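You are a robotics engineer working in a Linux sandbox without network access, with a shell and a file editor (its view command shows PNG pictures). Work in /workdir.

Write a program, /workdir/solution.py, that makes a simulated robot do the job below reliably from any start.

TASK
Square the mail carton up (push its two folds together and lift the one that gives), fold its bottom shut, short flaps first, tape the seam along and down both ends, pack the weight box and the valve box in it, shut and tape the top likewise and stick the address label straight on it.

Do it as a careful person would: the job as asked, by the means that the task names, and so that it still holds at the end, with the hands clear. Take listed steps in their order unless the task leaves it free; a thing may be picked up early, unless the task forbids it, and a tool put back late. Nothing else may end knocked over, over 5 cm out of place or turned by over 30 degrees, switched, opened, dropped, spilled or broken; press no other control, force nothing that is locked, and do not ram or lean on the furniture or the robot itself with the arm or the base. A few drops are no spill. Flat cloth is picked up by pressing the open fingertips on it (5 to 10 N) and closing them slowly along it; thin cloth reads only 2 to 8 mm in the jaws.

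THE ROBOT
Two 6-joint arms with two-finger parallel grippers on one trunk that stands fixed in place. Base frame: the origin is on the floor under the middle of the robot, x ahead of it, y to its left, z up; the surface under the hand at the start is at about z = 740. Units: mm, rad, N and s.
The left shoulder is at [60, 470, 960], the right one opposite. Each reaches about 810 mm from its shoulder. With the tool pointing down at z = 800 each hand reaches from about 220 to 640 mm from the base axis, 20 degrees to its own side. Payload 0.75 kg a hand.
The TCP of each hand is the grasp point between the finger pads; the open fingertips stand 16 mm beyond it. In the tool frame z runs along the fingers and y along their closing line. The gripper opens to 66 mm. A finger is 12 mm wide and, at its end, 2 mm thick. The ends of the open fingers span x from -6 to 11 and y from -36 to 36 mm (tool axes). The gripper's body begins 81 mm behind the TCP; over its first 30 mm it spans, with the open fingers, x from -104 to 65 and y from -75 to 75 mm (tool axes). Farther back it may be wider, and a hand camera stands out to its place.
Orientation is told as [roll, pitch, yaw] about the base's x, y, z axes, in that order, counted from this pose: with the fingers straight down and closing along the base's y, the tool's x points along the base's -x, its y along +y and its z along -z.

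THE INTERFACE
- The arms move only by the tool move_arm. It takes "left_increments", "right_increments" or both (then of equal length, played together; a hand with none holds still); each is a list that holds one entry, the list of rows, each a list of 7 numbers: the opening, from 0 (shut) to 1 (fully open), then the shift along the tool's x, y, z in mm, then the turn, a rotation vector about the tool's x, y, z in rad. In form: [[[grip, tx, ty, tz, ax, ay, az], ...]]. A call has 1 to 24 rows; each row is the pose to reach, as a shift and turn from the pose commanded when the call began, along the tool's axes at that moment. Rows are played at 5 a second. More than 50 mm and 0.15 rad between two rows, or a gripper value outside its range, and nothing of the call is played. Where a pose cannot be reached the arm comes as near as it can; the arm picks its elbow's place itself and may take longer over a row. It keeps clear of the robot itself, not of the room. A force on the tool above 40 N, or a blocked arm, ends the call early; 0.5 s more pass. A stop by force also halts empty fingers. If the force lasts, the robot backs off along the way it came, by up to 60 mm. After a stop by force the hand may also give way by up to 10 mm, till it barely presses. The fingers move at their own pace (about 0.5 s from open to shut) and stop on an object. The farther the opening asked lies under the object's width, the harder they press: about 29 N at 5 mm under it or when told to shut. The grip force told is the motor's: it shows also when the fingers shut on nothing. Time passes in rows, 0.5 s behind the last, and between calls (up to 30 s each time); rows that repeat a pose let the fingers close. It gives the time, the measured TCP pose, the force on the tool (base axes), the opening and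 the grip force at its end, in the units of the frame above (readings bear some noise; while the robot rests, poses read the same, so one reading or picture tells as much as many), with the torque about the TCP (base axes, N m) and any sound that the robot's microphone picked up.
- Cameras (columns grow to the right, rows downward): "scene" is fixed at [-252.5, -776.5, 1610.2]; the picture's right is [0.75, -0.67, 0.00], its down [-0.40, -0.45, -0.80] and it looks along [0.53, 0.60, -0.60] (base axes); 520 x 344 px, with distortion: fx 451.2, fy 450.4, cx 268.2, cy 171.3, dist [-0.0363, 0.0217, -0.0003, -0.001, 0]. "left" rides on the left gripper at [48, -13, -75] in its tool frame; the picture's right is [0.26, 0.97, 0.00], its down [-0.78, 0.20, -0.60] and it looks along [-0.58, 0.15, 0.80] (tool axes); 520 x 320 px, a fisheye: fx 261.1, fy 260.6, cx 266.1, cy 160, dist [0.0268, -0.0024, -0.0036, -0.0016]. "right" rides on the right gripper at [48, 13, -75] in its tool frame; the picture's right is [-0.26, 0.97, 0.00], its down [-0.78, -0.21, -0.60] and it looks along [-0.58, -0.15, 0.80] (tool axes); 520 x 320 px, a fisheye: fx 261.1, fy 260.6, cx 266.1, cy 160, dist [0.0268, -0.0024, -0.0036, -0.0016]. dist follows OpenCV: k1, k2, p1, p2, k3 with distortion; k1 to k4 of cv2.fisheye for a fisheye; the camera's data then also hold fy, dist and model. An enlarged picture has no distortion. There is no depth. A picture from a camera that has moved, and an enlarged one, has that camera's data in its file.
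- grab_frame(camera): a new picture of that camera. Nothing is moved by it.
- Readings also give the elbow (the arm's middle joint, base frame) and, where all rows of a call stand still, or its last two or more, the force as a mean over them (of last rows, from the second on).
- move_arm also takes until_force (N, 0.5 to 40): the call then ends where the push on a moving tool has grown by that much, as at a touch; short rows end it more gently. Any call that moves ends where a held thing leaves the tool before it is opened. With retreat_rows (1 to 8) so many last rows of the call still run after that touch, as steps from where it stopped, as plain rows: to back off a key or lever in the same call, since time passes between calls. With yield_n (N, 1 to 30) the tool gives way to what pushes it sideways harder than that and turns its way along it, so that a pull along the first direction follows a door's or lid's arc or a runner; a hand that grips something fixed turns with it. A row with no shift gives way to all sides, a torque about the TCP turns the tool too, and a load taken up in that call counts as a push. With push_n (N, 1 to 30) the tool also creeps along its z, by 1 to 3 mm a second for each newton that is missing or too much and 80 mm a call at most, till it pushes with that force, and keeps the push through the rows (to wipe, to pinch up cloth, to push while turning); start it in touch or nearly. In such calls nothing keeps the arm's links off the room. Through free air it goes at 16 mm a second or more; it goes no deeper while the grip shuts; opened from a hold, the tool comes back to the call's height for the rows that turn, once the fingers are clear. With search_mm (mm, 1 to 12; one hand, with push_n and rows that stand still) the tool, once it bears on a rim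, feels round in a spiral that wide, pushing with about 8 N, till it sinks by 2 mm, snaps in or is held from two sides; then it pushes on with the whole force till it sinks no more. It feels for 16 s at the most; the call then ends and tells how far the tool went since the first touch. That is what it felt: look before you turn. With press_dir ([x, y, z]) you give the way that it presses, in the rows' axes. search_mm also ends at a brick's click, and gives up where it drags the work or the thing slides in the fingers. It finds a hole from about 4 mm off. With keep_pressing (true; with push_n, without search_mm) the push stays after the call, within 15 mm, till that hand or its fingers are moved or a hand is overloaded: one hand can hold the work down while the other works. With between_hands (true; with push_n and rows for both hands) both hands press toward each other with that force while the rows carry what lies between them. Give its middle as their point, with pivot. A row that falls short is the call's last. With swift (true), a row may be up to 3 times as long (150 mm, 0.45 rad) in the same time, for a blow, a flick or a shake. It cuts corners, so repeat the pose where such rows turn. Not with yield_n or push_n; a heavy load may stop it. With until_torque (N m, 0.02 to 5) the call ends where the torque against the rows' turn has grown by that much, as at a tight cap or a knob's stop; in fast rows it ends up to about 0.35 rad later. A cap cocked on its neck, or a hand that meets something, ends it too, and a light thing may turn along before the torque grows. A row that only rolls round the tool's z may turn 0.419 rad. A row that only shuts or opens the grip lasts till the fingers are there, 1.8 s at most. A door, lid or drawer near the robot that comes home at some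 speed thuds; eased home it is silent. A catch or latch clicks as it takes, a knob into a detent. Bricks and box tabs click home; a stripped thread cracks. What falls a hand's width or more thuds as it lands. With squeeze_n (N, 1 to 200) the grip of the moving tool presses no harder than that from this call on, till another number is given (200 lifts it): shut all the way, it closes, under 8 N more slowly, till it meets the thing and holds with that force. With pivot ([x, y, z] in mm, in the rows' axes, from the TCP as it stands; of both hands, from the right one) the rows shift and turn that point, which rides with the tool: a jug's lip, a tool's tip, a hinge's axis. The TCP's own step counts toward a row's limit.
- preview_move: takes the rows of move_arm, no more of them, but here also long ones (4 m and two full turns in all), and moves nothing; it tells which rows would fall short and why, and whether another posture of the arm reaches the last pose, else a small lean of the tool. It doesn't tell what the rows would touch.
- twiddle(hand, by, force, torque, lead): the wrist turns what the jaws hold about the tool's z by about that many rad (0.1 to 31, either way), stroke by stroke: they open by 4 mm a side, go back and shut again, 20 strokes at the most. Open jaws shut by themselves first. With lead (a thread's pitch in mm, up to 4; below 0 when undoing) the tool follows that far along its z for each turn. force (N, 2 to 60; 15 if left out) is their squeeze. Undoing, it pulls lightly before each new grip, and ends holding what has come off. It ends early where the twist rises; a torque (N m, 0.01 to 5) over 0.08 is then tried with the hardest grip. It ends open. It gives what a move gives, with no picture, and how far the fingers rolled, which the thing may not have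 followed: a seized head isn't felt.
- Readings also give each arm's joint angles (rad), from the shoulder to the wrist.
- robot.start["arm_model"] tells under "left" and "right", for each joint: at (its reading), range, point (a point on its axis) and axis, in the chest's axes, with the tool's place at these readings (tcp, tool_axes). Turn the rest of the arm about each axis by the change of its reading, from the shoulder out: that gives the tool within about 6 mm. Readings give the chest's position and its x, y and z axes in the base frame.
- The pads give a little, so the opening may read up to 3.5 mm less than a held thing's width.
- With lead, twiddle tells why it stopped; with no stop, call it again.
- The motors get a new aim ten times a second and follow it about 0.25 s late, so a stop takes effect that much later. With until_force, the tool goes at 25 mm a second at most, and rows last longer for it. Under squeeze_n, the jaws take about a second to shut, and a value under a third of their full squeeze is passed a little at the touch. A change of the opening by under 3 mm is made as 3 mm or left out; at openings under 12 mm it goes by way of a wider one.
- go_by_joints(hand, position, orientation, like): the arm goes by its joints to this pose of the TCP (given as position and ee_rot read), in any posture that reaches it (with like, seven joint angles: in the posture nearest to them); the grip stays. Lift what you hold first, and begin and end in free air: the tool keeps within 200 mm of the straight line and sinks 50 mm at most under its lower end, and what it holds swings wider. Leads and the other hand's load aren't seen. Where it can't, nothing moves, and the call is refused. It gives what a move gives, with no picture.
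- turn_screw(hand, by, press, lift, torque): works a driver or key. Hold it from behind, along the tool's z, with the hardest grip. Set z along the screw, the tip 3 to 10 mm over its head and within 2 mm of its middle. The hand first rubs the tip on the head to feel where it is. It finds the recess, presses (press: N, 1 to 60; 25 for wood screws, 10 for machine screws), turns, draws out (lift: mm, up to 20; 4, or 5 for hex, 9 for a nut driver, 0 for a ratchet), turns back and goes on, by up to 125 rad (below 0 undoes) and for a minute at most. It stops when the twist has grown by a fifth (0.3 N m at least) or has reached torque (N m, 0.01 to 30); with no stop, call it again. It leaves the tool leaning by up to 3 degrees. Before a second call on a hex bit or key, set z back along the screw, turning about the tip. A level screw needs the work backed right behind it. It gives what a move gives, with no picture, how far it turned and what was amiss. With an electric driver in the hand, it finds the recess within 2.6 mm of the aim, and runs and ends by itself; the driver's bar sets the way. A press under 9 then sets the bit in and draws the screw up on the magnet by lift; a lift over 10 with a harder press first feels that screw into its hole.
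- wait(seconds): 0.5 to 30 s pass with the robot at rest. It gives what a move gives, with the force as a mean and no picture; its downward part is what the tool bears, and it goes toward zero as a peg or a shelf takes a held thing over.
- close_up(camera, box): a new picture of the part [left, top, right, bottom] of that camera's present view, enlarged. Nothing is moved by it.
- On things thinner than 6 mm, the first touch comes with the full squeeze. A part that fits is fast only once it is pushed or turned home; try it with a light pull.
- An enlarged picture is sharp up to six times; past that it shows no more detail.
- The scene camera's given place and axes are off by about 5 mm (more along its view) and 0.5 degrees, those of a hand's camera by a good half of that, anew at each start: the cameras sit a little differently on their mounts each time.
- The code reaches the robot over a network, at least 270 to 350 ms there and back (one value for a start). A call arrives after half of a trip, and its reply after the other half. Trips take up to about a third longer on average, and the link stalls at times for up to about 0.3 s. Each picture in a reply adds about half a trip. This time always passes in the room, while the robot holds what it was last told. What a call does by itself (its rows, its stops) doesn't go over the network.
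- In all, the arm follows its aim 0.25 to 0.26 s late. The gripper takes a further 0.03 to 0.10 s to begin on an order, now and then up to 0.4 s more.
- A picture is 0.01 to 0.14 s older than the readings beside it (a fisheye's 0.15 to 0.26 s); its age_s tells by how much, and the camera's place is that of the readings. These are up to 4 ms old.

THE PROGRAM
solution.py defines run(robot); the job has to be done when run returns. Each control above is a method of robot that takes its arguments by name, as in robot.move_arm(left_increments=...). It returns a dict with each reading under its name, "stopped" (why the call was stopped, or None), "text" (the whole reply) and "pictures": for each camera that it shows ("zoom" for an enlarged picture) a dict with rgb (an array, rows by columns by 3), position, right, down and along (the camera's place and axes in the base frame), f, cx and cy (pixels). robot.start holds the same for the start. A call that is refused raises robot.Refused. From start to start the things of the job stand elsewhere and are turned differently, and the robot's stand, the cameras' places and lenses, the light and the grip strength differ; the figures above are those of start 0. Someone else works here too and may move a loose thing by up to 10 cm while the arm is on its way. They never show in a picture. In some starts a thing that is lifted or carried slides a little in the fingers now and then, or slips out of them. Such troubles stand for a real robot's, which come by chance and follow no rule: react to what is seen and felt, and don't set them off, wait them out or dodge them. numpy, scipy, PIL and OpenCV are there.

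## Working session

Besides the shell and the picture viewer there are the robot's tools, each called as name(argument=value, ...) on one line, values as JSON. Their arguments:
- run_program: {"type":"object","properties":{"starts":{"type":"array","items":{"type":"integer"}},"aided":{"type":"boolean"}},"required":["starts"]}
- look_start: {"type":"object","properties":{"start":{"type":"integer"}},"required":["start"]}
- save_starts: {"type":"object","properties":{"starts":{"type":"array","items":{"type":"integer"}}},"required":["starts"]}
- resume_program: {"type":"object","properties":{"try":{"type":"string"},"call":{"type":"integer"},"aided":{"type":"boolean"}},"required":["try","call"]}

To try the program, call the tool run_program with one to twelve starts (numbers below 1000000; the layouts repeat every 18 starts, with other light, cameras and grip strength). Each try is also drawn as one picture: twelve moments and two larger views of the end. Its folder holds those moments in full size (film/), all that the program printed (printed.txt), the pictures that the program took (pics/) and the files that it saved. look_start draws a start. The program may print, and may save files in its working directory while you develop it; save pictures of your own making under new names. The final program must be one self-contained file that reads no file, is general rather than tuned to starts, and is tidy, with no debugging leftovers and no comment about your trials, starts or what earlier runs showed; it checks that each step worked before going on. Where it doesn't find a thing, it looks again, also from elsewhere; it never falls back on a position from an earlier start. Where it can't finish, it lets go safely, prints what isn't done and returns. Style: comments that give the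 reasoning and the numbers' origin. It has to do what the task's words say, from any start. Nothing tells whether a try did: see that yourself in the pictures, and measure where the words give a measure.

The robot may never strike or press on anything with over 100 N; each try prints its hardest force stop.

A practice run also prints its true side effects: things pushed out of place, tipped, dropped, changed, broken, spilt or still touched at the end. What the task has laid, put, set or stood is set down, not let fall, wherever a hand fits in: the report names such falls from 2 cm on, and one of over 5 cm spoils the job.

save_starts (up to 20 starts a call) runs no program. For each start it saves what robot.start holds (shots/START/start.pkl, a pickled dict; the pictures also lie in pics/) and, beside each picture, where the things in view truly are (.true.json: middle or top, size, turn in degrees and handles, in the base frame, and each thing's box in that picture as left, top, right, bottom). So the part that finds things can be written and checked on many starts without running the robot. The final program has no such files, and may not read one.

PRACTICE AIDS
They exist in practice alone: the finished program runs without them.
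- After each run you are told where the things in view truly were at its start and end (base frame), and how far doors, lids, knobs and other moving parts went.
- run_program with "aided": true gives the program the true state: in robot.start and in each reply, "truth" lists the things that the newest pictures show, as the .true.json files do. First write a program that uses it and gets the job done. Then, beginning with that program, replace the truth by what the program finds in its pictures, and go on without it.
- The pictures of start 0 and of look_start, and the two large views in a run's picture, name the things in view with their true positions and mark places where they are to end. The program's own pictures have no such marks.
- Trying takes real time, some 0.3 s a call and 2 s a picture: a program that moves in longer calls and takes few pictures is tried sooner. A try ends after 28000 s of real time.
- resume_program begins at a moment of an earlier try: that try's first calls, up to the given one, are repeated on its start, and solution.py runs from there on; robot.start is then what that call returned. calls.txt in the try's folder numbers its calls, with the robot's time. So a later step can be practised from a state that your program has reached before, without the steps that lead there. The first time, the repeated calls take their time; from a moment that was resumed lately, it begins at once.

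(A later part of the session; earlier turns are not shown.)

```bash
cd /workdir; cat src/5_plan.py
```

```text
# ---------------------------------------------------------------------------- the planning

REST = {'left': vec(-0.18, -0.28, 1.9, 0, 1.52, -0.18), 'right': vec(-0.32, -0.25, 1.87, 0, 1.52, -0.32)}
Load = namedtuple('Load', 'name points')       # the points are in the tool frame
AMPLE = 20        # mm of room beyond which one plan is as good as another


def slack(q):
    """Room left to a straight elbow in mm, and to the joints' ends and a straight wrist at 150 mm a rad."""
    if q is None:
        return -99
    reach = (UPPER + FOREARM) * (1 - np.cos(max(0, q[2] - CRANK) / 2))
    return min(reach - 1, 150 * min(margin(q) - 0.02, abs(q[4]) - 0.05))


def sampled(aims):
    yield aims[0]
    for a, b in zip(aims, aims[1:]):
        w = turn_of(a.R.T @ b.R)
        n = 1 + int(max(np.linalg.norm(b.p - a.p) / 22, np.linalg.norm(w) / 0.2))
        for t in np.arange(1, n + 1) / n:
            yield Aim(a.p + (b.p - a.p) * t, a.R @ turn(w * t), b.grip)


def aims_of(path, name):
    return [aim for leg in path.values() for aim in leg.get(name, [])]


def best(options, room, cost=lambda option: 0, floor=-np.inf, ample=AMPLE):
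    """The option with the most room for its cost, and that room.

    room(option, floor) counts up to `ample`, and may give up once it is under the floor.
    """
    options = sorted(options, key=cost)
    check(options, 'there is no free place')
    top, choice = floor - cost(options[0]), options[0]
    for option in options:
        if top >= ample - cost(option):
            break
        value = min(ample, room(option, top + cost(option))) - cost(option)
        if value > top:
            top, choice = value, option
    return choice, top + cost(choice)


class Planner(Rig):
    """Knows what stands on the table and keeps the hands clear of it."""

    def __init__(self, robot):
        super().__init__(robot)
        self.things = {}                                   # name: shape
        self.loads = {}                                    # hand: what it holds
        self.table = np.zeros(PLAN.shape[:2])              # how far inside the table's edge a cell is
        self.tall = np.full(PLAN.shape[:2], 999.0)         # how far from the leaflet's easel

    def obstacles(self, *but, other=None):
        """The things but those named; with `other`, also the hand that is not that one."""
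        hands = [moved(hand(a.name, round(a.grip, 1))[0], a.p, a.R) for a in self.arms.values()
                 if other not in (None, a.name)]
        return joined(PLATFORM, *hands, *[body for name, body in self.things.items() if name not in but])

    def clearance(self, points, obstacles):
        height = points[:, 2] - TABLE       # the easel is 265 mm tall and leans back by half its height
        easel = np.maximum(on_plan(self.tall, points - np.outer(height, (0.5, 0, 0))), height - 265).min()
        return min(easel, distance(points, obstacles))

    def rehearse(self, name, aims, obstacles=None, load=None, floor=-np.inf):
        """The least room that a hand has along its aims, and the joints it should begin with."""
        arm, poses = self.arms[name], list(sampled(aims))

        def reach(q, floor):
            room = slack(q)
            for pose in poses[1:]:
                if room <= max(floor, -99):
                    break
                before, q = q, arm.joints(pose, q)
                room = min(room, slack(q) if q is not None and np.abs(q - before).max() < 1.5 else -99)
            return min(room, AMPLE)

        first = arm.joints(poses[0])
        if first is None:
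            return -99, None
        flipped = arm.joints(poses[0], first * (1, 1, 1, 1, -1, 1) - np.pi * np.sign(first) * (0, 0, 0, 1, 0, 1))
        first, room = best((first, flipped), lambda q, top: reach(q, max(top, floor)))
        for pose in poses if obstacles else ():
            if room <= floor:
                break
            points = hand(name, round(pose.grip, 1))[1]
            if load is not None and pose.grip == 0:
                points = np.vstack([points, load])
            room = min(room, self.clearance(pose.p + points @ pose.R.T, obstacles))
        return room, first

    def judge(self, paths, obstacles, floor=-np.inf, load=None):
        """The least room on any of the paths; it looks at reach first, which is quicker."""
        room = AMPLE
        for against, path, name in product((None, obstacles), paths, SIDE):
            aims = aims_of(path, name)
            if aims and room > floor:
                room = min(room, self.rehearse(name, aims, against, load, floor)[0])
        return room

    def travel(self, name, goal, grip=None):
        """Swings a hand to an aim or to joint readings by the shortest way that is clear."""
        arm = self.arms[name]
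        if isinstance(goal, Aim):
            goal, grip = arm.joints(goal), goal.grip
        check(margin(goal) > 0.02, 'a place is out of reach')
        grip = arm.grip if grip is None else grip
        obstacles = self.obstacles(other=name)
        points = hand(name, round(max(grip, arm.grip), 1))[1]
        if name in self.loads:
            points = np.vstack([points, self.loads[name].points])

        def room(q):
            p, R = arm.pose(q)
            placed = p + points @ R.T
            return min(self.clearance(placed, obstacles), placed[:, 2].min() - TABLE, 2 * AMPLE)

        def raised(q):
            p, R = arm.pose(q)
            home = unit((arm.shoulder - p) * (1, 1, 0))
            ups = [arm.joints(Aim(p + up * UP + back * home, R), q) for up, back in ((70, 0), (60, 70), (170, 70))]
            return [[]] + [[up] for up in ups if margin(up) > 0.1 and np.abs(up - q).max() < 1.2]

        ends = room(arm.q), room(goal)

        def score(way, floor):
            value = AMPLE
            for a, b in zip([arm.q, *way], way):
                n = 2 + int(np.abs((b - a) * (3, 3, 3, 1, 1, 1)).max() / 0.2)
                for q in np.linspace(a, b, n)[1:]:
                    # The room asked for grows with the distance from either end, which may be tight.
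                    wanted = min(2 * AMPLE, *[e + 40 * np.abs(q - end).max() for e, end in zip(ends, (arm.q, goal))])
                    value = min(value, AMPLE + room(q) - wanted)
                    if value <= floor:
                        return value
            return value

        ways = [a + via + b + [goal] for via in ([], [REST[name]]) for a in raised(arm.q) for b in raised(goal)]
        self.swing(name, best(ways, score, lambda way: np.abs(np.diff([arm.q, *way], axis=0)).max(1).sum())[0], grip)

    def approach(self, path, *names):
        """Brings the hands to their first aims of a path, in wrist postures that last through it."""
        for name in names or SIDE:
            aims = aims_of(path, name)
            if aims:
                room, q = self.rehearse(name, aims)
                check(room > -6, 'a place is out of reach')
                self.travel(name, q, aims[0].grip)
```

```bash
cd /workdir; sed -n 1,330p src/7_job.py
```

```text
# ---------------------------------------------------------------------------- the job

# Only along a narrow band does the left arm reach the flaps and the right one the far end wall.
BAND = vec(405, -205, np.radians(27))
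STATIONS = [vec(x, y, np.radians(yaw)) for x, y, yaw in product(range(370, 451, 10), range(-235, -140, 7),
                                                                range(16, 35, 3))]
LABEL_PLACES = (-42, 42)      # the middles of the two flaps, across the carton
SQUEEZE = 14      # N on a box, which is light card


def apart(a, b):
    return np.linalg.norm(a[:2] - b[:2]) + 200 * abs(a[2] - b[2])


def only(path, *legs):
    return {leg: path[leg] for leg in legs}


class Job(Looker):
    def __init__(self, robot):
        super().__init__(robot)
        self.home = None          # the tape gun's own place
        self.laid = None          # where it was last seen or laid down, unless it has slipped since
        self.packed = []
        self.skew = 0             # how far the left hand is turned on the label

    def follow(self, path, *legs, **options):
        for leg in legs:
            self.move(path[leg], **options)

    def arrived(self, within, what, *names):
        for name in names or SIDE:
            check(np.linalg.norm(self.arms[name].p - self.arms[name].aim.p) < within, what)

    def rest(self, *names):
        for name in names or SIDE:
            self.travel(name, REST[name], 0 if name in self.loads else 1)

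    def close_in(self, name, plan, *hands):
        """Takes hands to the 'near' leg of the path plan(x), and gives that path as seen from there."""
        path = plan(self.x[name])
        self.approach(path)
        if name == 'carton':      # the hands go down beside it
            self.glance(name, *hands)
        self.follow(path, 'near')
        self.settle(*hands)
        path = plan(self.glance(name, *hands))
        self.mark(*hands)
        return path

    def let_go(self, name):
        del self.loads[name]
        self.arms[name].tip = TIP

    def lies_free(self, body, *but):
        """The room round a thing put down as `body`; it may not reach over the table's edge."""
        points = cloud(body)
        return min(self.clearance(points, self.obstacles(*but)), on_plan(self.table, points).min() + AMPLE)

    # ------------------------------------------------------------------------ the boxes

    def take_box(self, name, hand_name, plan):
        """Takes a box by the first legs of the path plan(x), and gives that path."""
        arm, path = self.arms[hand_name], self.close_in(name, plan, hand_name)
        self.follow(path, 'near', 'grip', step=6)
        self.arrived(9, f'a finger landed on the {name}', hand_name)
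        self.move({hand_name: arm.aim._replace(grip=0)}, hold=6, squeeze_n=SQUEEZE)
        self.loads[hand_name] = Load(name, (cloud(self.things.pop(name)) - arm.p) @ arm.R)
        self.follow(path, 'lift', step=6)
        self.holds(name, hand_name)
        return path

    def holds(self, name, hand_name):
        check(abs(self.arms[hand_name].gap - BOXES[name][1][1] + 2) < 5, f'the {name} is not in the hand')

    def set_down(self, name, hand_name, path):
        self.holds(name, hand_name)
        self.follow(path, 'down', step=4)
        self.trail = {}
        self.let_go(hand_name)
        self.move({hand_name: self.arms[hand_name].aim._replace(grip=1)}, hold=2)
        self.follow(path, 'off')

    def route(self, name, goals, cost):
        """The best way for the left hand to take a box to one of the goals: plan(x), goal and room."""
        x, obstacles = self.x[name], self.obstacles(name)

        def way(grasp, floor=-np.inf):
            room = self.judge([only(carrying(name, x, x, grasp), 'above', 'grip')], obstacles, floor)
            aim = box_aim(name, x, grasp._replace(lean=0), TABLE, 0)
            load = (cloud(box(name, x)) - aim.p) @ aim.R
            # A box that is held off its middle hangs down, so it can only be drawn along the table.
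            ways = product(goals, (0, -40, 50, 100, 150), (10, 55, 100) if abs(grasp.shift) < 20 else (10,))
            return best(ways, lambda w, floor: self.judge([carrying(name, x, w[0], grasp, *w[1:])], obstacles, floor, load),
                        lambda w: cost(w[0]) + abs(w[1]) / 60 + w[2] / 12, floor, min(room, 12))

        grasps = [Grasp(*g) for g in product((0, 15, -15, 30, -30, 45, -45), (0.15, 0.4, -0.15, -0.4), (0, np.pi),
                                             (0, 0.25, -0.25, 0.45, -0.45))]
        grasp, room = best(grasps, lambda grasp, floor: way(grasp, floor)[1],
                           lambda g: 0.1 * abs(g.shift) + 5 * abs(g.pitch - 0.15) + 16 * abs(g.lean), ample=12)
        goal, back, up = way(grasp)[0]
        return partial(carrying, name, goal=goal, grasp=grasp, back=back, up=up), goal, room

    def carry(self, name, plan, goal, room):
        check(room > -5, f'there is no way to take the {name}')
        path = self.take_box(name, 'left', plan)
        self.follow(path, 'carry', step=14, twist=0.08)
        self.set_down(name, 'left', path)
        self.place(name, goal)

    def clear_boxes(self):
        """The boxes lie where the left hand has to work, so they are put beyond the feeder."""
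        left = max(self.x['label'][1] + 110, 200)
        places = [vec(x, left + y, yaw) for x, y, yaw in product((300, 365, 430), range(20, 250, 45), (0, np.pi / 2))]
        while waiting := [name for name in BOXES if self.x[name][1] < left]:
            routes = {}
            for name in waiting:
                if self.tries:
                    self.look(name, 'left')
                free = [p for p in places if self.lies_free(box(name, p), name) >= AMPLE
                        and distance(cloud(box(name, p)), self.obstacles(name)) > 55]
                # The first box goes farthest, which leaves the way open for the second.
                routes[name] = self.route(name, free, lambda p: (abs(p[0] - 340) + p[1] * (3 - 2 * len(waiting))) / 40)
            name = max(waiting, key=lambda name: min(routes[name][2], 8) - self.x[name][0] / 100)
            self.carry(name, *routes[name])

    def pack(self, name):
        """The left hand cannot reach down into the carton, so it hands each box on by way of the table."""
        carton = Place(self.x['carton'], UPRIGHT)
        base = TABLE + CARD + sum(BOXES[other][1][2] for other in self.packed)

        def plan(x):
            return packing(name, x, carton, base)

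        def room(x, floor=-np.inf):
            return self.judge([only(plan(x), 'above', 'grip', 'lift')], self.obstacles(name), floor)

        self.rest('right')
        if room(self.look(name, 'left')) < 3:
            places = [vec(x, y, yaw) for x, y, yaw in product(range(270, 400, 15), range(0, 100, 15), (0, 0.5, 1))]
            rooms = {tuple(p): min(room(p, 0), self.lies_free(box(name, p), name)) for p in places}
            places = sorted(places, key=lambda p: -rooms[tuple(p)])[:20]
            self.carry(name, *self.route(name, places, lambda p: -rooms[tuple(p)]))
        self.rest('left')
        carton = Place(self.look('carton', 'right', stay=('left',)), UPRIGHT)
        path = self.take_box(name, 'right', plan)
        self.follow(path, 'carry')
        self.holds(name, 'right')
        self.settle('right')
        self.glance('carton', *SIDE)
        self.follow(path, 'lower', step=12)
        self.settle('right')
        self.set_down(name, 'right', path)
        self.packed.append(name)

    # ------------------------------------------------------------------------ moving the carton

    def work(self, stage, x):
        """The paths that a stage of the job takes with the carton at x."""
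        carton = Place(x, UPRIGHT if 'top' in stage else BOTTOM_UP)
        hold = turning(x, x, (int('top' in stage),) * 2)
        if 'short' in stage:
            return [hold, folding_short(carton)] + [spreading(carton)] * ('top' in stage)
        if 'seal' in stage:
            return [hold, taping(carton, GUN_HELD, 6), folding_long(carton, -30 if 'top' in stage else -3)]
        return [hold]

    def station(self, stage, getting_there, obstacles):
        """Where the stage has the most room."""
        def room(x, floor):
            ends = np.array([Place(x, 0).at(0, y, 0) for y in (-LONG, LONG)])
            value = min(AMPLE, on_plan(self.table, ends).min() - 10)
            return min(value, self.judge(self.work(stage, x) + [getting_there(x)], obstacles, floor)
                       if value > floor else value)

        return best(STATIONS, room, lambda x: apart(x, BAND) / 30)

    def handle(self, plan, goal, height):
        """Moves the carton between both hands along the path plan(x), to stand at the goal."""
        x = self.x['carton']
        path = plan(x)
        room = self.room_for([path], solid(standing(np.r_[goal, np.zeros(4)], height), goal[2]))
        if room(self.things['tape gun'], -np.inf) < min(6, self.judge([path], None)):
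            self.take_gun()
            self.lay_gun(self.gun_place(room))
        path = self.close_in('carton', plan, *SIDE)
        self.follow(path, 'near', 'press', step=5)
        for leg, step in (('lift', 8), ('turn', 16), ('down', 6)):
            span = np.linalg.norm(self.left.point() - self.right.point())
            check(-9 < span - 2 * END < 20, 'the carton is not between the hands')
            self.follow(path, leg, step=step)
        self.trail = {}
        folds = x[4:] if height == self.height else np.zeros(3)
        self.height = height
        self.place('carton', np.r_[goal, 0, folds])
        self.follow(path, 'off', step=10)

    def bring(self, stage):
        """Looks at the carton and, if the stage is short of room there, shifts it to a better place."""
        x, obstacles = self.look('carton', *SIDE), self.obstacles('carton', 'tape gun')
        room = self.judge(self.work(stage, x), obstacles)
        if room < 10:
            turned = (int(self.height == UPRIGHT),) * 2
            goal, better = self.station(stage, lambda goal: only(turning(x, goal, turned), 'turn'), obstacles)
            if better > room + 4:
                self.handle(lambda x: turning(x, goal, turned), goal, self.height)
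                x = self.look('carton', *SIDE)
        return Place(x, self.height)

    def squaring_room(self, x, shift, lean, obstacles, floor):
        """The room to square the carton up at x and to take it between the hands afterwards."""
        after = vec(*Place(x, 0).at(0, -shift, 0)[:2], x[2], np.pi / 2)
        paths = [squaring(x, shift, lean), only(standing_up(after, after), 'above', 'near', 'lift')]
        room = min(self.clearance(cloud(solid(lying(pose), x[2])), obstacles) for pose in (x, after))
        return min(room, self.judge(paths, obstacles, floor)) if room > floor else room

    def lay_out(self):
        """Drags the flat carton, if need be, to where both hands have room at its folds."""
        x = self.look('carton', *SIDE) if self.tries else self.x['carton']
        fixed, bulk = self.obstacles('carton', 'tape gun'), self.things['tape gun']

        def room(option, floor, obstacles=fixed):
            goal, shift, lean, near = option
            ends = np.array([Place(goal, 0).at(0, y, 0) for y in (140, -310)])
            value = min(on_plan(self.table, ends).min() - 30, self.squaring_room(goal, shift, lean, obstacles, floor))
            if goal is not x and value > floor:
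                passing = self.clearance(cloud(solid(flat((x + goal) / 2), (x + goal)[2] / 2)), obstacles)
                value = min(value, passing + 6, self.judge([dragging(x, goal, near)], obstacles, floor - 10) + 10)
            if obstacles is fixed and value > max(floor, 10):     # the gun can be set aside, at a price
                value = min(value, max(10, room(option, 10, bulk)))
            return value

        goals = [vec(*p, x[3]) for p in product(range(350, 460, 25), range(-200, 0, 22), np.arange(-1, 4) * 0.12)]
        options = [*product([x], (20, 60, 100), (0.3, 0.4), [0]), *product(goals, (20, 60), (0.3, 0.4), (0, 70, 105))]
        option, free = best(options, room, lambda o: (o[0] is not x) * 5 + o[3] / 100 + 20 * o[2] + apart(o[0], x) / 60)
        goal, shift, lean, near = option
        if room(option, 0, bulk) < min(8, free - 2):
            self.take_gun()
            self.lay_gun(self.gun_place(lambda bulk, floor: room(option, floor, bulk)))
        if goal is not x:
            path = self.close_in('carton', lambda x: dragging(x, goal, near), *SIDE)
            self.trail = {}
            self.follow(path, 'near', 'press', 'drag', step=8, twist=0.03)
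            self.place('carton', goal)
            self.follow(path, 'off')
            x = self.look('carton', *SIDE)
            check(self.squaring_room(x, shift, lean, self.obstacles('carton'), 0) > 3, 'the carton did not slide along')

    def square_up(self):
        x = self.look('carton', *SIDE) if self.tries else self.x['carton']
        if x[3] > 1.48:
            return
        obstacles = self.obstacles('carton')
        option = best(product(range(0, 121, 20), (0.3, 0.4, 0.5)),
                      lambda o, floor: self.squaring_room(x, *o, obstacles, floor),
                      lambda o: abs(o[0] - 60) / 40 + 20 * o[1])[0]
        # The right fingertip finds the notch only within 2 mm of the right height.
        path = self.close_in('carton', lambda x: squaring(x, *option, (10, 8, 12, 6.5, 13.5)[self.tries]), *SIDE)
        x = self.x['carton']
        self.follow(path, 'near', 'low', step=5)
        self.settle('right', within=1)
        self.follow(path, 'back up', 'press', step=4)
        for leg, angle in (('lift', 23), ('open', 90)):
            self.follow(path, leg, step=7)
            span = np.linalg.norm(np.subtract(*[self.arms[name].point(FOLD_TIPS[name]) for name in SIDE]))
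            a = max(np.radians(angle), x[3])
            check(abs(span - np.hypot(237 + 167 * np.cos(a), 167 * np.sin(a))) < 7 + angle / 9, 'the fold did not give')
        self.trail = {}
        self.place('carton', (*Place(x, 0).at(0, -option[0], 0)[:2], x[2], np.pi / 2))
        self.follow(path, 'pin', step=3)
        self.follow(path, 'leave')
        self.rest('left')
        self.follow(path, 'over', step=10)
        for _ in range(2):        # the creases creep: held this long, they spring back by 44 degrees
            self.wait(24)
        self.follow(path, 'back', 'off', step=10)
        check(self.look('carton', *SIDE)[3] > 1.45, 'the carton did not stay square')

    def stand_up(self):
        x = self.look('carton', *SIDE) if self.tries else self.x['carton']
        goal = self.station('bottom short', lambda goal: only(standing_up(x, goal), 'turn', 'off'),
                            self.obstacles('carton', 'tape gun'))[0]
        self.handle(lambda x: standing_up(x, goal), goal, BOTTOM_UP)

    def turn_over(self):
        x = self.look('carton', *SIDE)
        goal = self.station('top short', lambda goal: only(turning(x, goal, (0, 1)), 'turn'),
                            self.obstacles('carton', 'tape gun'))[0]
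        self.handle(lambda x: turning(x, goal, (0, 1)), goal, UPRIGHT)

    # ------------------------------------------------------------------------ the flaps

    def fold(self, path, what):
        self.approach(path)
        self.glance('carton', *SIDE)
        self.follow(path, 'near')
        self.settle(*SIDE)
        self.mark(*SIDE)
        self.follow(path, 'fold', step=7)
        self.arrived(14, f'the {what} flaps did not fold')
        self.trail = {}

    def fold_short(self, end):
        path = folding_short(self.bring(end + ' short'))
        self.fold(path, 'short')
        self.wait(12)             # after this long they spring back no less
        self.follow(path, 'back', 'off', step=12)
        self.place('carton', np.r_[self.x['carton'][:4], 1.6, self.x['carton'][5:]])

    def spread(self):
        path = spreading(self.bring('top short'), 45 + 5 * self.tries)
        self.fold(path, 'long')
        self.wait(4)
        self.follow(path, 'off', step=12)
        self.place('carton', np.r_[self.x['carton'][:5], -0.45, -0.45])
        check(self.look('carton', *SIDE)[5:].max() < -0.25, 'the long flaps did not stay open')

    # ------------------------------------------------------------------------ the tape

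    def find_gun(self):
        """Looks at the gun. If someone else has moved it, its own place has moved along."""
        x = self.look('tape gun', 'right')
        if self.laid is not None and np.linalg.norm(x[:2] - self.laid[:2]) > 25:
            self.home = self.home + x - self.laid
        self.laid = x
        return x

    def take_gun(self):
        self.find_gun()
```

```bash
cd /workdir; sed -n 330,580p src/7_job.py
```

```text
        self.find_gun()
        path = self.close_in('tape gun', gun_lifting, 'right')
        self.follow(path, 'near', 'grip', step=6)
        self.arrived(9, 'a finger landed on the tape gun', 'right')
        self.move({'right': self.right.aim._replace(grip=0)}, hold=6, squeeze_n=SQUEEZE)
        self.holds_gun()
        del self.things['tape gun']
        self.laid = None
        self.loads['right'] = Load('tape gun', cloud(moved(GUN_BULK, *gun_in_hand(GUN_HELD))))
        self.follow(path, 'lift', step=8, twist=0.06)
        self.move({'right': self.right.aim}, hold=4, squeeze_n=200)
        self.holds_gun()
        self.trail = {}

    def holds_gun(self):
        check(17 < self.right.gap < 30, 'the tape gun is not in the hand')

    def lay_gun(self, x):
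        """Its nose meets the table first, and it pivots back in the jaws as the hand comes upright."""
        path = gun_lifting(x)
        down = {'down': {'right': path['lift']['right'][::-1] + [path['grip']['right'][0]._replace(grip=0)]}}
        self.approach(down)
        self.follow(down, 'down', step=8, twist=0.06)
        self.let_go('right')
        self.place('tape gun', x)
        self.laid = x
        self.follow(path, 'grip', hold=3)
        self.follow(path, 'above', step=15)

    def gun_place(self, room_beside):
        """The place nearest to the gun's own that leaves room; room_beside(shape, floor) tells how much."""
        def room(x, floor):
            bulk = gun(x, GUN_BULK)
            value = min(self.lies_free(bulk, 'tape gun') - 6, self.judge([gun_lifting(x)], self.obstacles('tape gun'), floor))
            return min(value, room_beside(bulk, floor)) if value > floor else value

        places = [self.home + (x, y, 0) for x, y in product(range(-100, 61, 20), range(-240, 21, 20))]
        return best(places, room, lambda x: np.linalg.norm(x - self.home) / 25)[0]

    def room_for(self, paths, body):
        """How much room a shape leaves for the paths and for a body."""
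        return lambda bulk, floor: min(distance(cloud(bulk), body) - 6, self.judge(paths, bulk, floor))

    def gun_held(self):
        """How the gun sits in the jaws, from the red of its handle and hub."""
        def model(x):
            origin, axes = gun_in_hand(x)
            return [moved(GUN_RED, self.right.point(origin), self.right.R @ axes)]

        views = [self.view(name) for name in SIDE] + [self.close_up(model(GUN_HELD)[0].middle[1], 130)]
        found = fit(views, model, GUN_HELD, vec(0.15, 12, 1, 6))
        check(found.points > 40 and found.wrong < 0.2, 'the tape gun is not to be seen in the hand')
        return found.x

    def tape(self):
        carton, force = Place(self.x['carton'], self.height), 6 + min(self.tries, 2)
        self.approach(taping(carton, GUN_HELD, force), 'right')
        self.settle('right')
        held = self.gun_held()
        origin, axes = gun_in_hand(held)
        self.right.tip = origin + axes @ ROLLER
        paths = {tipped: taping(carton, held, force, tipped) for tipped in (0.9, 0.95, 1.0, 1.05)}
        path = paths[best(paths, lambda tipped, floor: self.judge([only(paths[tipped], 'press', 'down')], None, floor),
                          lambda tipped: -20 * tipped, ample=6)[0]]
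        self.follow(path, 'near')
        self.settle('right')
        self.follow(path, 'touch', 'up', 'corner', 'start', step=5)
        self.follow(path, 'pin', step=12)
        self.follow(path, 'along', 'over', 'press', 'down', step=5)
        self.follow(path, 'cut', step=8)
        self.follow(path, 'off')

    def seal(self, end):
        """Folds the long flaps, which the left hand then holds shut, and tapes the seam."""
        carton = self.bring(end + ' seal')
        path = folding_long(carton, min(90, np.degrees(self.x['carton'][5:].min())) - 3)
        self.fold(path, 'long')
        self.follow(path, 'apart', 'span', 'off', step=8)
        self.place('carton', np.r_[self.x['carton'][:4], (np.pi / 2,) * 3])
        self.look('carton', 'right', stay=('left',))
        self.take_gun()
        self.tape()
        later = self.work('top seal', self.x['carton']) if end == 'bottom' else []
        self.lay_gun(self.gun_place(self.room_for(later[:1], self.things['carton'])))
        check(self.tape_lies(), 'the tape did not take all along')

    def return_gun(self):
        if np.linalg.norm(self.x['tape gun'][:2] - self.home[:2]) > 25:
            bulk, x = gun(self.home, GUN_BULK), self.look('carton', *SIDE)

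            def room(goal, floor):
                body = solid(self.model('carton')(np.r_[goal, x[3:]]), goal[2])
                value = min(AMPLE, distance(cloud(bulk), body) - 10)
                for path, obstacles in ((gun_lifting(self.home), body), (turning(x, goal, (1, 1)), self.obstacles('carton'))):
                    value = min(value, self.judge([path], obstacles, floor)) if value > floor else value
                return value

            if room(x[:3], 0) < 5:
                goal = best(STATIONS, room)[0]
                self.handle(lambda x: turning(x, goal, (1, 1)), goal, UPRIGHT)
                self.rest('left')
            self.take_gun()
            self.lay_gun(self.home)
        x = self.find_gun()
        check(np.linalg.norm(x[:2] - self.home[:2]) < 40 and abs(x[2] - self.home[2]) < 0.4, 'the gun is out of place')

    # ------------------------------------------------------------------------ the label

    def label_room(self, carton, across, skew, floor):
        return self.judge([labelling(carton, across, skew)], self.obstacles('carton'), floor)

    def take_label(self, carton):
        """Peels the label off with the hand turned so that it also reaches one of the flaps."""
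        self.rest('right')
        x = self.look('label', 'left')

        def room(option, floor):
            return min(self.judge([peeling(x, option[1])], self.obstacles('label'), floor),
                       self.label_room(carton, *option, floor))

        self.skew = best(product(LABEL_PLACES, np.arange(-6, 7) * 0.1), room, lambda o: 15 * abs(o[1]))[0][1]
        path = peeling(x, self.skew)
        self.approach(path)
        self.glance('label', 'left')
        self.follow(path, 'near', step=15)
        self.settle('left')
        self.follow(path, 'grip', step=5)
        self.move({'left': self.left.aim._replace(grip=0)}, hold=4, squeeze_n=200)
        self.loads['left'] = Load('label', cloud(label_held(vec(self.skew, 0, 0, 0.25, 0.25))))
        self.follow(path, 'lift', step=8)

    def label_in_hand(self):
        """The hand's skew on the label and its shift along and across it, as the right camera sees them."""
        self.outlook('right', self.left.point(), 260)
        self.glance('carton', 'right')
        views = [self.views[0], self.close_up(self.left.point(), 120)]
        found = max((fit(views, lambda x: [moved(label_held(x), self.left.p, self.left.R)],
                         vec(self.skew + turned, 0, 0, 0.25, 0.25), vec(0.3, 8, 8, 0.25, 0.25))
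                     for turned in (0, -0.4, 0.4)), key=lambda f: f.points)
        if found.points < 50:
            with suppress(Trouble):       # if it is still on the feeder, the pinch has missed
                self.glance('label')
                self.let_go('left')
            raise Trouble('the label is not to be seen in the hand')
        return found.x[:3]

    def stick_label(self):
        carton = Place(self.look('carton', 'right', stay=('left',)), UPRIGHT)
        if 'left' not in self.loads:
            self.take_label(carton)
        across = best(LABEL_PLACES, lambda across, floor: self.label_room(carton, across, self.skew, floor))[0]
        self.approach(labelling(carton, across, self.skew), 'left')
        self.settle('left')
        path = labelling(carton, across, *self.label_in_hand())
        self.follow(path, 'above', 'lay', step=5)
        self.approach(path, 'right')
        self.follow(path, 'press', step=10)
        self.follow(path, 'half', step=6)
        self.follow(path, 'open', hold=2)
        self.let_go('left')
        self.follow(path, 'out', 'dab', step=7)
        self.follow(path, 'off')

    def check_label(self):
        x = self.look('carton', *SIDE)
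        guesses = [vec(*Place(x, 0).at(across, 0, 0)[:2], x[2] + np.pi / 2) for across in LABEL_PLACES]
        found = find(self.views, partial(label, z=UPRIGHT + FACE + 2), guesses, ANYWHERE)
        check(sure(found) and np.linalg.norm(found.x[:2] - x[:2]) < 65, 'the label is not on the carton')
        check(abs(shortest(found.x[2] - guesses[0][2])) < 0.1, 'the label is askew')

    # ------------------------------------------------------------------------ the whole

    def begin(self):
        self.survey()
        self.home = self.laid = self.x['tape gun']

    def steps(self):
        return [('find the things', self.begin),
                ('put the boxes aside', self.clear_boxes),
                ('lay the carton out', self.lay_out),
                ('square the carton up', self.square_up),
                ('stand it on end', self.stand_up),
                ('fold the short bottom flaps', partial(self.fold_short, 'bottom')),
                ('shut and tape the bottom', partial(self.seal, 'bottom')),
                ('turn it upright', self.turn_over),
                ('spread the top flaps', self.spread),
                *[('pack the ' + name, partial(self.pack, name)) for name in BOXES],
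                ('fold the short top flaps', partial(self.fold_short, 'top')),
                ('shut and tape the top', partial(self.seal, 'top')),
                ('stick the label on', self.stick_label),
                ('put the tape gun back', self.return_gun),
                ('see that the label sits straight', self.check_label),
                ('take the hands away', self.rest)]

    def back_out(self, name):
        """Takes a hand back along its fingers, and up, until it is clear."""
        arm = self.arms[name]
        aims = [Aim(arm.p + far * unit(up * UP - arm.R[:, 2]), arm.R, arm.grip)
                for far, up in product((10, 50, 110, 190), (0.4, 1.5))]
        obstacles, load = self.obstacles(), self.loads[name].points if name in self.loads else None
        aim, room = best(aims, lambda aim, floor: self.rehearse(name, [aim], obstacles, load, floor)[0],
                         lambda aim: np.linalg.norm(aim.p - arm.p) / 30)
        self.move({name: aim}, step=12)

    def recover(self):
        """Puts down what is held and brings both hands to rest, as far as each part of that goes."""
        for name, load in list(self.loads.items()):
            if load.name != 'label' and self.arms[name].gap < 8:      # it has slipped out and lies below the hand
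                self.x[load.name] = np.r_[self.arms[name].point(load.points.mean(0))[:2], self.x[load.name][2]]
                self.trail = {}
                self.let_go(name)
        with suppress(Trouble):
            self.retrace()
        for name in ('right', 'left'):
            if name in self.loads and self.arms[name].grip > 0:
                self.let_go(name)
            with suppress(Trouble):
                self.back_out(name)
        if 'right' in self.loads and self.loads['right'].name == 'tape gun':
            with suppress(Trouble):
                self.lay_gun(self.x['tape gun'])
        for name in set(self.x) - {*self.packed, *(load.name for load in self.loads.values())}:
            self.place(name, self.x[name])
        with suppress(Trouble):
            self.rest()

    def attempt(self, step):
        for self.tries in range(5):
            try:
                return step()
            except (Trouble, self.robot.Refused) as trouble:
                last = trouble
                print(f'Trouble: {trouble}.')
                self.recover()
        raise last


def run(robot):
    job = Job(robot)
    steps = job.steps()
    for done, (_, step) in enumerate(steps):
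        try:
            job.attempt(step)
        except (Trouble, robot.Refused):
            print('Not done:', ', '.join(name for name, _ in steps[done:]) + '.')
            return
```

```bash
cd /workdir; cat src/6_look.py; cat src/hook.py; cat src/dev.py; cat tools/mk.py
```

```text
# ---------------------------------------------------------------------------- the looking

# Postures to survey the table from. Two of each arm look along its own side. The others are spread
# so that their pictures of the flat carton fix the arm's offsets to about 1.5 mm at the fingertips.
SURVEY = {
    'left': [(-0.08, -0.03, 1.66, -0.6, 1.52, -1.55), (-0.67, 0.19, 1.37, -0.51, 1.26, -2.08),
             (-0.96, 0.65, 1.15, -0.33, 0.49, -1.96), (-1.3, 0.66, 0.83, 0.32, 1.83, -1.08),
             (-1.46, 0.78, 1.06, 0.94, 1.06, 0.06), (-1.16, -0.15, 2.29, 0.59, 0.54, -0.83),
             (-0.51, 0.43, 1.68, -0.98, 1.27, -0.19), (-0.82, 0.79, 0.95, -0.75, 1.56, 1.01),
             (-0.78, 0.22, 2.02, -1.25, 0.48, 1.38)],
    'right': [(-0.55, -0.79, 2.49, 0.64, 0.98, -2.17), (0.4, 0.35, 1.75, 0.75, 1.72, -1.4),
              (1.18, 0.47, 1.37, -0.57, 1.35, -0.66), (1.39, -0.2, 2.41, -1.25, 0.89, -1.99),
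              (0.78, 0.4, 1.54, -0.43, 1.66, 1.2), (-0.11, 0.12, 2.0, 0.2, 1.52, -0.02),
              (-0.52, -0.52, 2.38, 1.01, 1.27, 0.62), (-0.07, -0.1, 1.74, 0.59, 1.6, 1.42),
              (-0.61, 0.22, 1.33, 0.49, 1.95, 0.99)]}
ANYWHERE = vec(50, 50, 0.3)       # spread of a pose that the pictures alone are to settle
SEEN = {'carton': flat, 'weight box': partial(box_seen, 'weight box'), 'valve box': partial(box_seen, 'valve box'),
        'label': label, 'tape gun': gun}


class Looker(Planner):
    """Finds the things and keeps their poses in self.x."""

    def __init__(self, robot):
        super().__init__(robot)
        self.stand = Stand()
        self.first = {name: View(picture, self.arms.get(name, self.stand))
                      for name, picture in robot.start['pictures'].items()}
        self.x = {}
        self.views = []           # those of the last look
        self.height = None        # of the carton's middle, once it stands
        self.tries = 0            # how often the present step has failed

    def view(self, camera):
        picture = self.take(self.robot.grab_frame(camera=camera))['pictures'][camera]
        return View(picture, self.arms.get(camera, self.stand))

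    def close_up(self, point, radius):
        uv = self.first['scene'].pixels(point + radius * np.vstack([EYE, -EYE]))[0]
        size = vec(*self.first['scene'].hue.shape[1::-1])
        box = np.r_[np.clip(uv.min(0) - 12, 0, size - 60), np.clip(uv.max(0) + 12, 60, size)]
        return View(self.robot.close_up(camera='scene', box=[int(v) for v in box])['pictures']['zoom'], self.stand)

    def model(self, name):
        if name != 'carton':
            return SEEN[name]
        return partial(standing, height=self.height) if self.height else lying

    def place(self, name, x):
        self.x[name] = x = vec(*x)
        if name == 'carton':
            self.things[name] = solid(self.model(name)(x), x[2])
        else:
            self.things[name] = box(name, x) if name in BOXES else feeder(x) if name == 'label' else gun(x, GUN_BULK)

    def survey(self):
        for name in SIDE:
            self.swing(name, [REST[name]], 1)
        views = [self.view('scene')]
        for name, postures in SURVEY.items():
            for q in postures:
                self.swing(name, [vec(*q) + (0.06 * self.tries, 0, 0, 0, 0, 0)], 1)
                views.append(self.view(name))
            self.swing(name, [REST[name]], 1)
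        self.calibrate(views + [self.view('scene')])

    def calibrate(self, views):
        """Fits the offsets of arms and cameras together with the things, and maps the table."""
        change = np.linalg.norm(cv2.GaussianBlur(views[0].hue - views[-1].hue, (0, 0), 1.5), axis=2)
        check(cv2.erode(np.uint8(change > 0.15), np.ones((3, 3))).sum() < 600, 'something moved during the survey')
        x = {}

        def together(start, gates):
            def model(v):
                self.left.cal, self.right.cal, self.stand.cal = np.split(v[:36], (15, 30))
                return [SEEN[name](pose) for name, pose in zip(x, v[36:].reshape(-1, 3))]

            poses = np.concatenate(list(x.values()))
            found = fit(views, model, np.r_[np.zeros(36), poses],
                        np.r_[Arm.SPREAD, Arm.SPREAD, Stand.SPREAD, np.tile(ANYWHERE, len(x))], np.r_[start, poses], gates)
            x.update(zip(list(x), found.x[36:].reshape(-1, 3)))
            check(found.points > 1500 and found.wrong < 0.06, 'the pictures of the table disagree')
            return found.x[:36]

        self.left.cal, self.right.cal, self.stand.cal = np.split(np.zeros(36), (15, 30))
        x['carton'] = search(views, flat, np.arange(-0.8, 1, 0.08), around(vec(420, -100), 300))
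        offsets = together(np.zeros(36), (40, 30, 24, 16, 10, 6, 4, 3, 3))
        beside = (depth(footprint(flat(x['carton']), PLAN[0, 0], PLAN.shape[:2])) < -15) & (PLAN[..., 0] < 720)
        left = PLAN[..., 1] > x['carton'][1]
        half_turn = np.arange(-1.5, 1.6, 0.1)
        for name in ('weight box', 'valve box', 'label', 'tape gun'):
            start = search(views, SEEN[name], half_turn, beside & (~left if name == 'tape gun' else left))
            found = find(views, SEEN[name], [start], ANYWHERE)
            check(sure(found), f'the {name} is not to be seen')
            x[name] = found.x
        together(offsets, (6, 4, 3, 3))
        for name, pose in x.items():
            self.place(name, np.r_[pose, 0.035] if name == 'carton' else pose)
        # The table is where two views show it or a known thing lies; behind that stands the easel.
        known = np.any([footprint(body, PLAN[0, 0], PLAN.shape[:2]) for body in self.things.values()], 0)
        seen = np.uint8((votes(views, 'table', TABLE) >= 2) | known)
        seen = filled(cv2.morphologyEx(seen, cv2.MORPH_CLOSE, np.ones((9, 9)), borderValue=0))
        self.table = depth(seen)
        self.tall = -depth(~seen & (PLAN[..., 0] > 560))

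    def outlook(self, name, point, away):
        """Brings a hand's camera to look down at a point from `away` mm; each new try, from elsewhere."""
        arm, lens = self.arms[name], self.first[name]
        bearing = np.arctan2(*(point - arm.shoulder)[1::-1])
        obstacles = self.obstacles(other=name)

        def aim(option):
            R = rz(bearing + option[0]) @ ry(-option[1]) @ DOWN
            return Aim(point - R @ (lens.origin + away * lens.axes[:, 2]), R, 1)

        wanted = 0.5 * np.sin(2.1 * self.tries)
        option, room = best(product(np.arange(-5, 6) * 0.25, (-0.15, 0, 0.15, 0.3, 0.45, 0.6)),
                            lambda option, floor: self.rehearse(name, [aim(option)], obstacles, None, floor)[0],
                            lambda option: 4 * abs(option[0] - wanted) + 6 * abs(option[1]))
        if room > 5:
            self.travel(name, aim(option))

    def locate(self, name, hands, guesses=()):
        """Fits a thing, about where it was, to new pictures from the hands and the scene camera."""
        x = self.x[name]
        point, radius = bounds(self.model(name)(x))
        self.views = [self.view(hand_name) for hand_name in hands] + [self.close_up(point, radius + 60)]
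        spread = np.r_[ANYWHERE, (0.06, 0.1, 0.4, 0.4) if self.height else (0.4,)][:len(x)]
        return find(self.views, self.model(name), [x, *guesses], spread)

    def look(self, name, *hands, stay=()):
        """Finds a thing anew, from outlooks of some hands and from where others `stay`."""
        x = self.x[name]
        point, radius = bounds(self.model(name)(x))
        for hand_name in hands:
            self.outlook(hand_name, point, 200 + radius)
        # Card springs back by more or less than expected, so several angles are tried.
        guesses = {3: [], 4: [np.r_[x[:3], a] for a in (0.035, 0.5, 1, 1.5)],
                   7: [np.r_[x[:5], a, a] for a in (-0.4, 0, 0.9, 1.55)]}[len(x)]
        found = self.locate(name, hands + stay, guesses)
        check(sure(found), f'the {name} is not to be seen')
        self.place(name, found.x)
        return self.x[name]

    def glance(self, name, *hands):
        """A last look from where the hands are, since someone may have moved the thing.

        Such pictures may show little of it, so they count as far as they are sure: against 1.5 mm
        and 1 degree for what was known before.
        """
        x, found = self.x[name], self.locate(name, hands)
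        change = found.x - x
        check(found.points > 40 and found.wrong < 0.12, f'the {name} is not to be seen')
        if np.linalg.norm(change[:2]) > 12 or abs(change[2]) > 0.12:
            self.place(name, found.x)
            raise Trouble(f'the {name} has moved')
        self.place(name, x + change / (1 + (found.sigma / np.r_[1.5, 1.5, [0.017] * (len(x) - 2)]) ** 2))
        return self.x[name]

    def tape_lies(self):
        """Whether the strip is unbroken, as far as it can be seen: 60 mm on each wall and the seam.

        The tape's log ratio of blue to green is 0.16 or more under that of the card beside it.
        """
        carton = Place(self.x['carton'], self.height)
        self.outlook('right', carton.at(0, -190, 0), 330)
        carton = Place(self.look('carton', 'left', stay=('right',)), self.height)
        along = (np.arange(18) - 8.5) * 20.5
        normals = np.where(np.abs(along[:, None]) > END, np.outer(np.sign(along), carton.R[:, 1]), UP)

        def shade(view, *across):
            rows = []
            for x, shift in product(across, (-4, 4)):
                points = np.array([carton.at(x, np.clip(y, -END, END), FACE - max(abs(y) - END, 0))
                                   for y in along + shift])
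                ratio = view.sample(view.hue[..., 1], points)
                facing = (unit(view.place()[0] - points) * normals).sum(1) > 0.2
                rows.append(np.where(facing & (ratio < -0.15), ratio, np.nan))      # else something hides it
            return np.mean(rows, 0)

        contrast = np.fmin.reduce([shade(view, -13, 13) - np.fmax(shade(view, -42, -36), shade(view, 36, 42))
                                   for view in self.views])
        return (contrast < -0.08).sum() >= 12 and not (contrast >= -0.08).any()


def tdiff(spy,job,name,x):
    t=spy.new.get({'carton':'mail carton','label':'address label','tape gun':'red tape gun'}.get(name,name))
    if not t: return 'unseen'
    if name=='carton' and job.height:
        k=kpose(spy.new)
        if not k: return 'nok'
        y=k[1][:,1]; return 'err %s'%np.r_[x[:2]-k[0][:2],D(shortest(x[2]-np.arctan2(-y[0],y[1])))]
    return 'err %s'%np.r_[x[:2]-t['centre'][:2],D(shortest(x[2]-np.radians(t['yaw']+90*(name in('carton','label')))))]
def HOOK(job,spy):
    global find,fit
    find0,fit0=find,fit; last=[None]
    def find(*a): last[0]=find0(*a); return last[0]
    def fit(*a,**k): last[0]=fit0(*a,**k); return last[0]
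    def wrap(n,after):
        f=getattr(job,n)
        def g(*a,**k):
            r=None
            try: r=f(*a,**k); return r
            finally:
                spy.flush()
                try: after(r,*a,**k)
                except Exception as e: log('HOOKERR',n,repr(e))
        setattr(job,n,g)
    def looked(r,name,*h,**k):
        f=last[0]
        if f: log(' '.join(f"@ look {name} {np.r_[f.x[:2],D(f.x[2:])].round().astype(int)} {tdiff(spy,job,name,f.x)} n{f.points} w{f.wrong:.2f} s{max(f.sigma[:2]):.1f} | {spy.ct() if name=='carton' else ''}".split()).replace('[ ','['))
    wrap('locate',looked)
    def held(r):
        t=spy.new.get('red tape gun'); a=job.right; f=last[0]
        o='' if not t else 'true c %s h %s'%(a.R.T@(t['centre']-a.p),a.R.T@(t['handles'][0]-a.p))
        og,ax=gun_in_hand(f.x); log('@ held',np.r_[D(f.x[0]),f.x[1:]],'n',f.points,'w%.2f'%f.wrong,'sig',np.r_[D(f.sigma[0]),f.sigma[1:]],'est c',og,'h',og+ax@vec(-88,-17.6,0),o)
    wrap('gun_held',held)
    wrap('calibrate',lambda r,v:log('@ cal',*[tdiff(spy,job,n,x) for n,x in job.x.items()]))
    wrap('carry',lambda r,name,plan,goal,room:log('@ carry',name,plan.keywords,room))
    wrap('tape_lies',lambda r:log('@ tape lies',r))
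    def inhand(r):
        f=last[0]; log('@ label held',r if r is None else np.r_[D(r[0]),r[1:]],'skew',D(job.skew))
    wrap('label_in_hand',inhand)
    wrap('check_label',lambda r:log('@ label',np.r_[last[0].x[:2],D(last[0].x[2])],'n',last[0].points,'true',spy.truth['address label']['centre'],spy.truth['address label']['yaw'],'carton',spy.truth['mail carton']['yaw']))
    rec=job.recover
    def recover():
        spy.flush(); e=sys.exc_info(); log('@ TROUBLE',e[1],[f'{f.name}:{f.lineno-JOBLINE}' for f in traceback.extract_tb(e[2]) if f.lineno<DEVLINE][1:]); rec()
    job.recover=recover
    tape=job.tape
    def taped():
        r=tape(); spy.flush(); return r
    job.tape=taped
    if 'EXP' in globals(): EXP(job,spy)
def AFTER(job,spy,i):
    job.tape(); job.lay_gun(job.x['tape gun']); job.look('carton',*SIDE)


# ======================================================================= development harness
import pickle, base64, traceback, json, zlib, sys, time
np.set_printoptions(precision=1, suppress=True, linewidth=200)
D = np.degrees
def log(*a):
    with open('log.txt', 'a') as f: print(*a, file=f)
def kpose(new):
    P=[];Q=[]
    for k,t in new.items():
        w=k.split()
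        if k=='mail carton': P.append(vec(0,0,-86.75)); Q.append(t['centre'])
        elif w[:2]==['mail','carton'] and w[2]!='inside':
            p={'left':vec(0,121.75,0),'right':vec(0,-121.75,0),'front':vec(0,0,-86.75),'back':vec(0,0,86.75)}[w[2]]
            if w[3]=='wall': P.append(p); Q.append(t['centre'])
            else: P.append(p+vec((47 if p[1] else 51)*(1 if w[3]=='top' else -1),0,0)); Q.append(t['pivot'])
    if 'mail carton' not in new or len(P)<3: return None
    P,Q=np.array(P),np.array(Q); R=Rotation.align_vectors(Q-Q.mean(0),P-P.mean(0))[0].as_matrix()
    return Q.mean(0)-R@P.mean(0),R
class Spy:
    def __init__(s, robot):
        s.robot=robot; s.start=robot.start; s.Refused=robot.Refused; s.job=None; s.n=0; s.truth={}; s.new={}; s.pics=[]; s.pending=None; s.clock=robot.start.get('clock',0); s.see(robot.start); s.lastct=''; s.t0=time.process_time()
    def see(s,r):
        if 'truth' in r: s.new={t['name']:t for t in r['truth']}; s.truth.update(s.new)
    def ct(s):
        n=s.new; o=[]
        if 'mail carton' in n:
            t=n['mail carton']; k=kpose(n); w=[x['now'] for m,x in n.items() if m.endswith('wall') and 'now' in x]
            if k and w and abs(w[0]-90)<15: o.append('K%s y%.0f t%s'%(k[0].round().astype(int),t['yaw']+90,t['tilt']))
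            else: o.append(f"C{[int(x) for x in t['centre']]} y{t['yaw']+90:.0f} t{t['tilt']}")
        for k in sorted(n):
            if 'now' in n[k] and 'back wall' not in k and 'right wall' not in k: o.append(''.join(w[0] for w in k.split()[2:])[:2]+f"{n[k]['now']:.0f}")
        return ' '.join(o)
    def flush(s):
        if not s.pending: return
        name,where,r,hands=s.pending; s.pending=None; o=f"{s.n:3d} {s.clock:5.0f} {where}"
        for h in hands:
            a=s.job.arms[h]; o+=f" {h[0]}{a.p.round().astype(int)} e{(a.p-a.aim.p).round().astype(int)} F{np.round(r[h+'_wrist_force']).astype(int)} g{a.gap}"
            if np.linalg.norm(a.p-a.aim.p)>22 or np.abs(a.q-a.now).max()>.3: o+=f" FAR q{D(a.q).round().astype(int)} now{D(a.now).round().astype(int)} "+' '.join(l for l in r['text'].split('\n') if not l.startswith(('left_','right_','clock','chest','truth')))[:200]
        o+=''.join(' '+l for l in r.get('text','').split('\n') if 'heard' in l)
        if r.get('stopped'): o+=' STOPPED '+r['stopped'][:90]
        c=s.ct()
        if c!=s.lastct and c[:1] in ('K','C'): o+=' | '+c; s.lastct=c
        log(' '.join(o.split()).replace('[ ','['))
    def __getattr__(s,name):
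        def call(**k):
            s.flush(); fr=[f for f in traceback.extract_stack() if f.filename==run.__code__.co_filename and JOBLINE<f.lineno<DEVLINE]
            r=getattr(s.robot,name)(**k); s.n+=1; s.see(r); s.clock=r.get('clock',s.clock)
            if name in ('grab_frame','close_up'):
                c=k['camera']; a=s.job.arms.get(c); pic=r['pictures']['zoom' if name=='close_up' else c]
                s.pics.append(dict(n=s.n,step=s.step,cam=c,pic={**pic,'rgb':cv2.imencode('.png',np.uint8(pic['rgb']))[1].tobytes()},reply={x:y for x,y in (r if 'left_position' in r else s.last).items() if x not in('pictures','text','truth')},truth=s.new,cal={h:m.cal.copy() for h,m in {**s.job.arms,'scene':s.job.stand}.items()}))
            if 'left_position' in r: s.last=r
            s.pending=(name,(name[:4]+':'+k.get('camera','')+' ' if name!='move_arm' else '')+'/'.join(f'{f.name}:{f.lineno-JOBLINE}' for f in fr[-2:]),r,[h for h in SIDE if h+'_increments' in k])
            return r
        return call
def state(job):
    d={k:v for k,v in job.__dict__.items() if k not in ('robot','arms','left','right','stand','first') and not callable(v)}
    d['things']={k:tuple(v) for k,v in job.things.items()}; d['loads']={k:tuple(v) for k,v in job.loads.items()}; d['views']=[]
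    return d,{h:dict(a.__dict__) for h,a in job.arms.items()},job.stand.cal
def run(robot):
    spy=Spy(robot); spy.step='init'; spy.last=robot.start; job=Job(spy); spy.job=job; skip=None; marks={}
    if RESUME:
        skip,(d,arms,cal),spy.n=pickle.loads(zlib.decompress(base64.b64decode(RESUME))); job.__dict__.update(d); job.stand.cal=cal; job.things={k:Shape(*v) for k,v in job.things.items()}; job.loads={k:Load(*v) for k,v in job.loads.items()}
        for h,a in job.arms.items(): a.__dict__.update(arms[h])
        job.take(robot.start)
    spy.marks=marks
    if 'HOOK' in globals(): HOOK(job,spy)
    try:
        if skip is not None and skip>=50: spy.step='resumed'; skip-=49; AFTER(job,spy,skip-1)
        for i,(name,step) in enumerate(job.steps()):
            if skip is not None and i<skip: continue
            spy.flush(); spy.step=name; spy.i=i
            try: marks[i]=pickle.dumps((i,state(job),spy.n))
            except Exception as e: log('NOMARK',e)
            if UPTO is not None and i>=UPTO: break
            log('=====',i,name,'cpu %.0f'%(time.process_time()-spy.t0))
            job.attempt(step) if hasattr(job,'attempt') else step()
        spy.flush(); log('===== END')
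    except Exception:
        spy.flush(); log('===== FAILED',''.join(traceback.format_exc().splitlines(True)[-5:]))
    pickle.dump(marks,open('marks.pkl','wb')); pickle.dump(spy.pics,open('views.pkl','wb')); json.dump(spy.truth,open('truth.json','w'))
#!/usr/bin/env python3
"""mk.py final | mk.py [upto=N] [from=TRY:STEP] [hook] : builds solution.py"""
import sys,glob,pickle,base64,zlib,os
src=[open(f).read() for f in sorted(glob.glob('/workdir/src/[1-7]_*.py'))]; main=''.join(src)
a=dict(x.split('=') if '=' in x else (x,1) for x in sys.argv[1:])
if 'final' not in a:
    res=None
    if 'from' in a:
        t,s=a['from'].split(':'); d=glob.glob(f'/workdir/runs/{t}*')[0]; raw=pickle.load(open(d+'/marks.pkl','rb'))[int(s)]; res=base64.b64encode(zlib.compress(raw)).decode()
        print(d.split('/')[-1],'call',pickle.loads(raw)[2])
    main+=open('/workdir/src/dev.py').read()+f"JOBLINE={''.join(src[:6]).count(chr(10))}; DEVLINE={main.count(chr(10))+1}; UPTO={a.get('upto')}; RESUME={res!r}\n"
    main+=open('/workdir/src/hook.py').read() if os.path.exists('/workdir/src/hook.py') else ''
    if 'exp' in a: main+=open('/workdir/src/exp.py').read()
open('/workdir/solution.py','w').write(main)
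```

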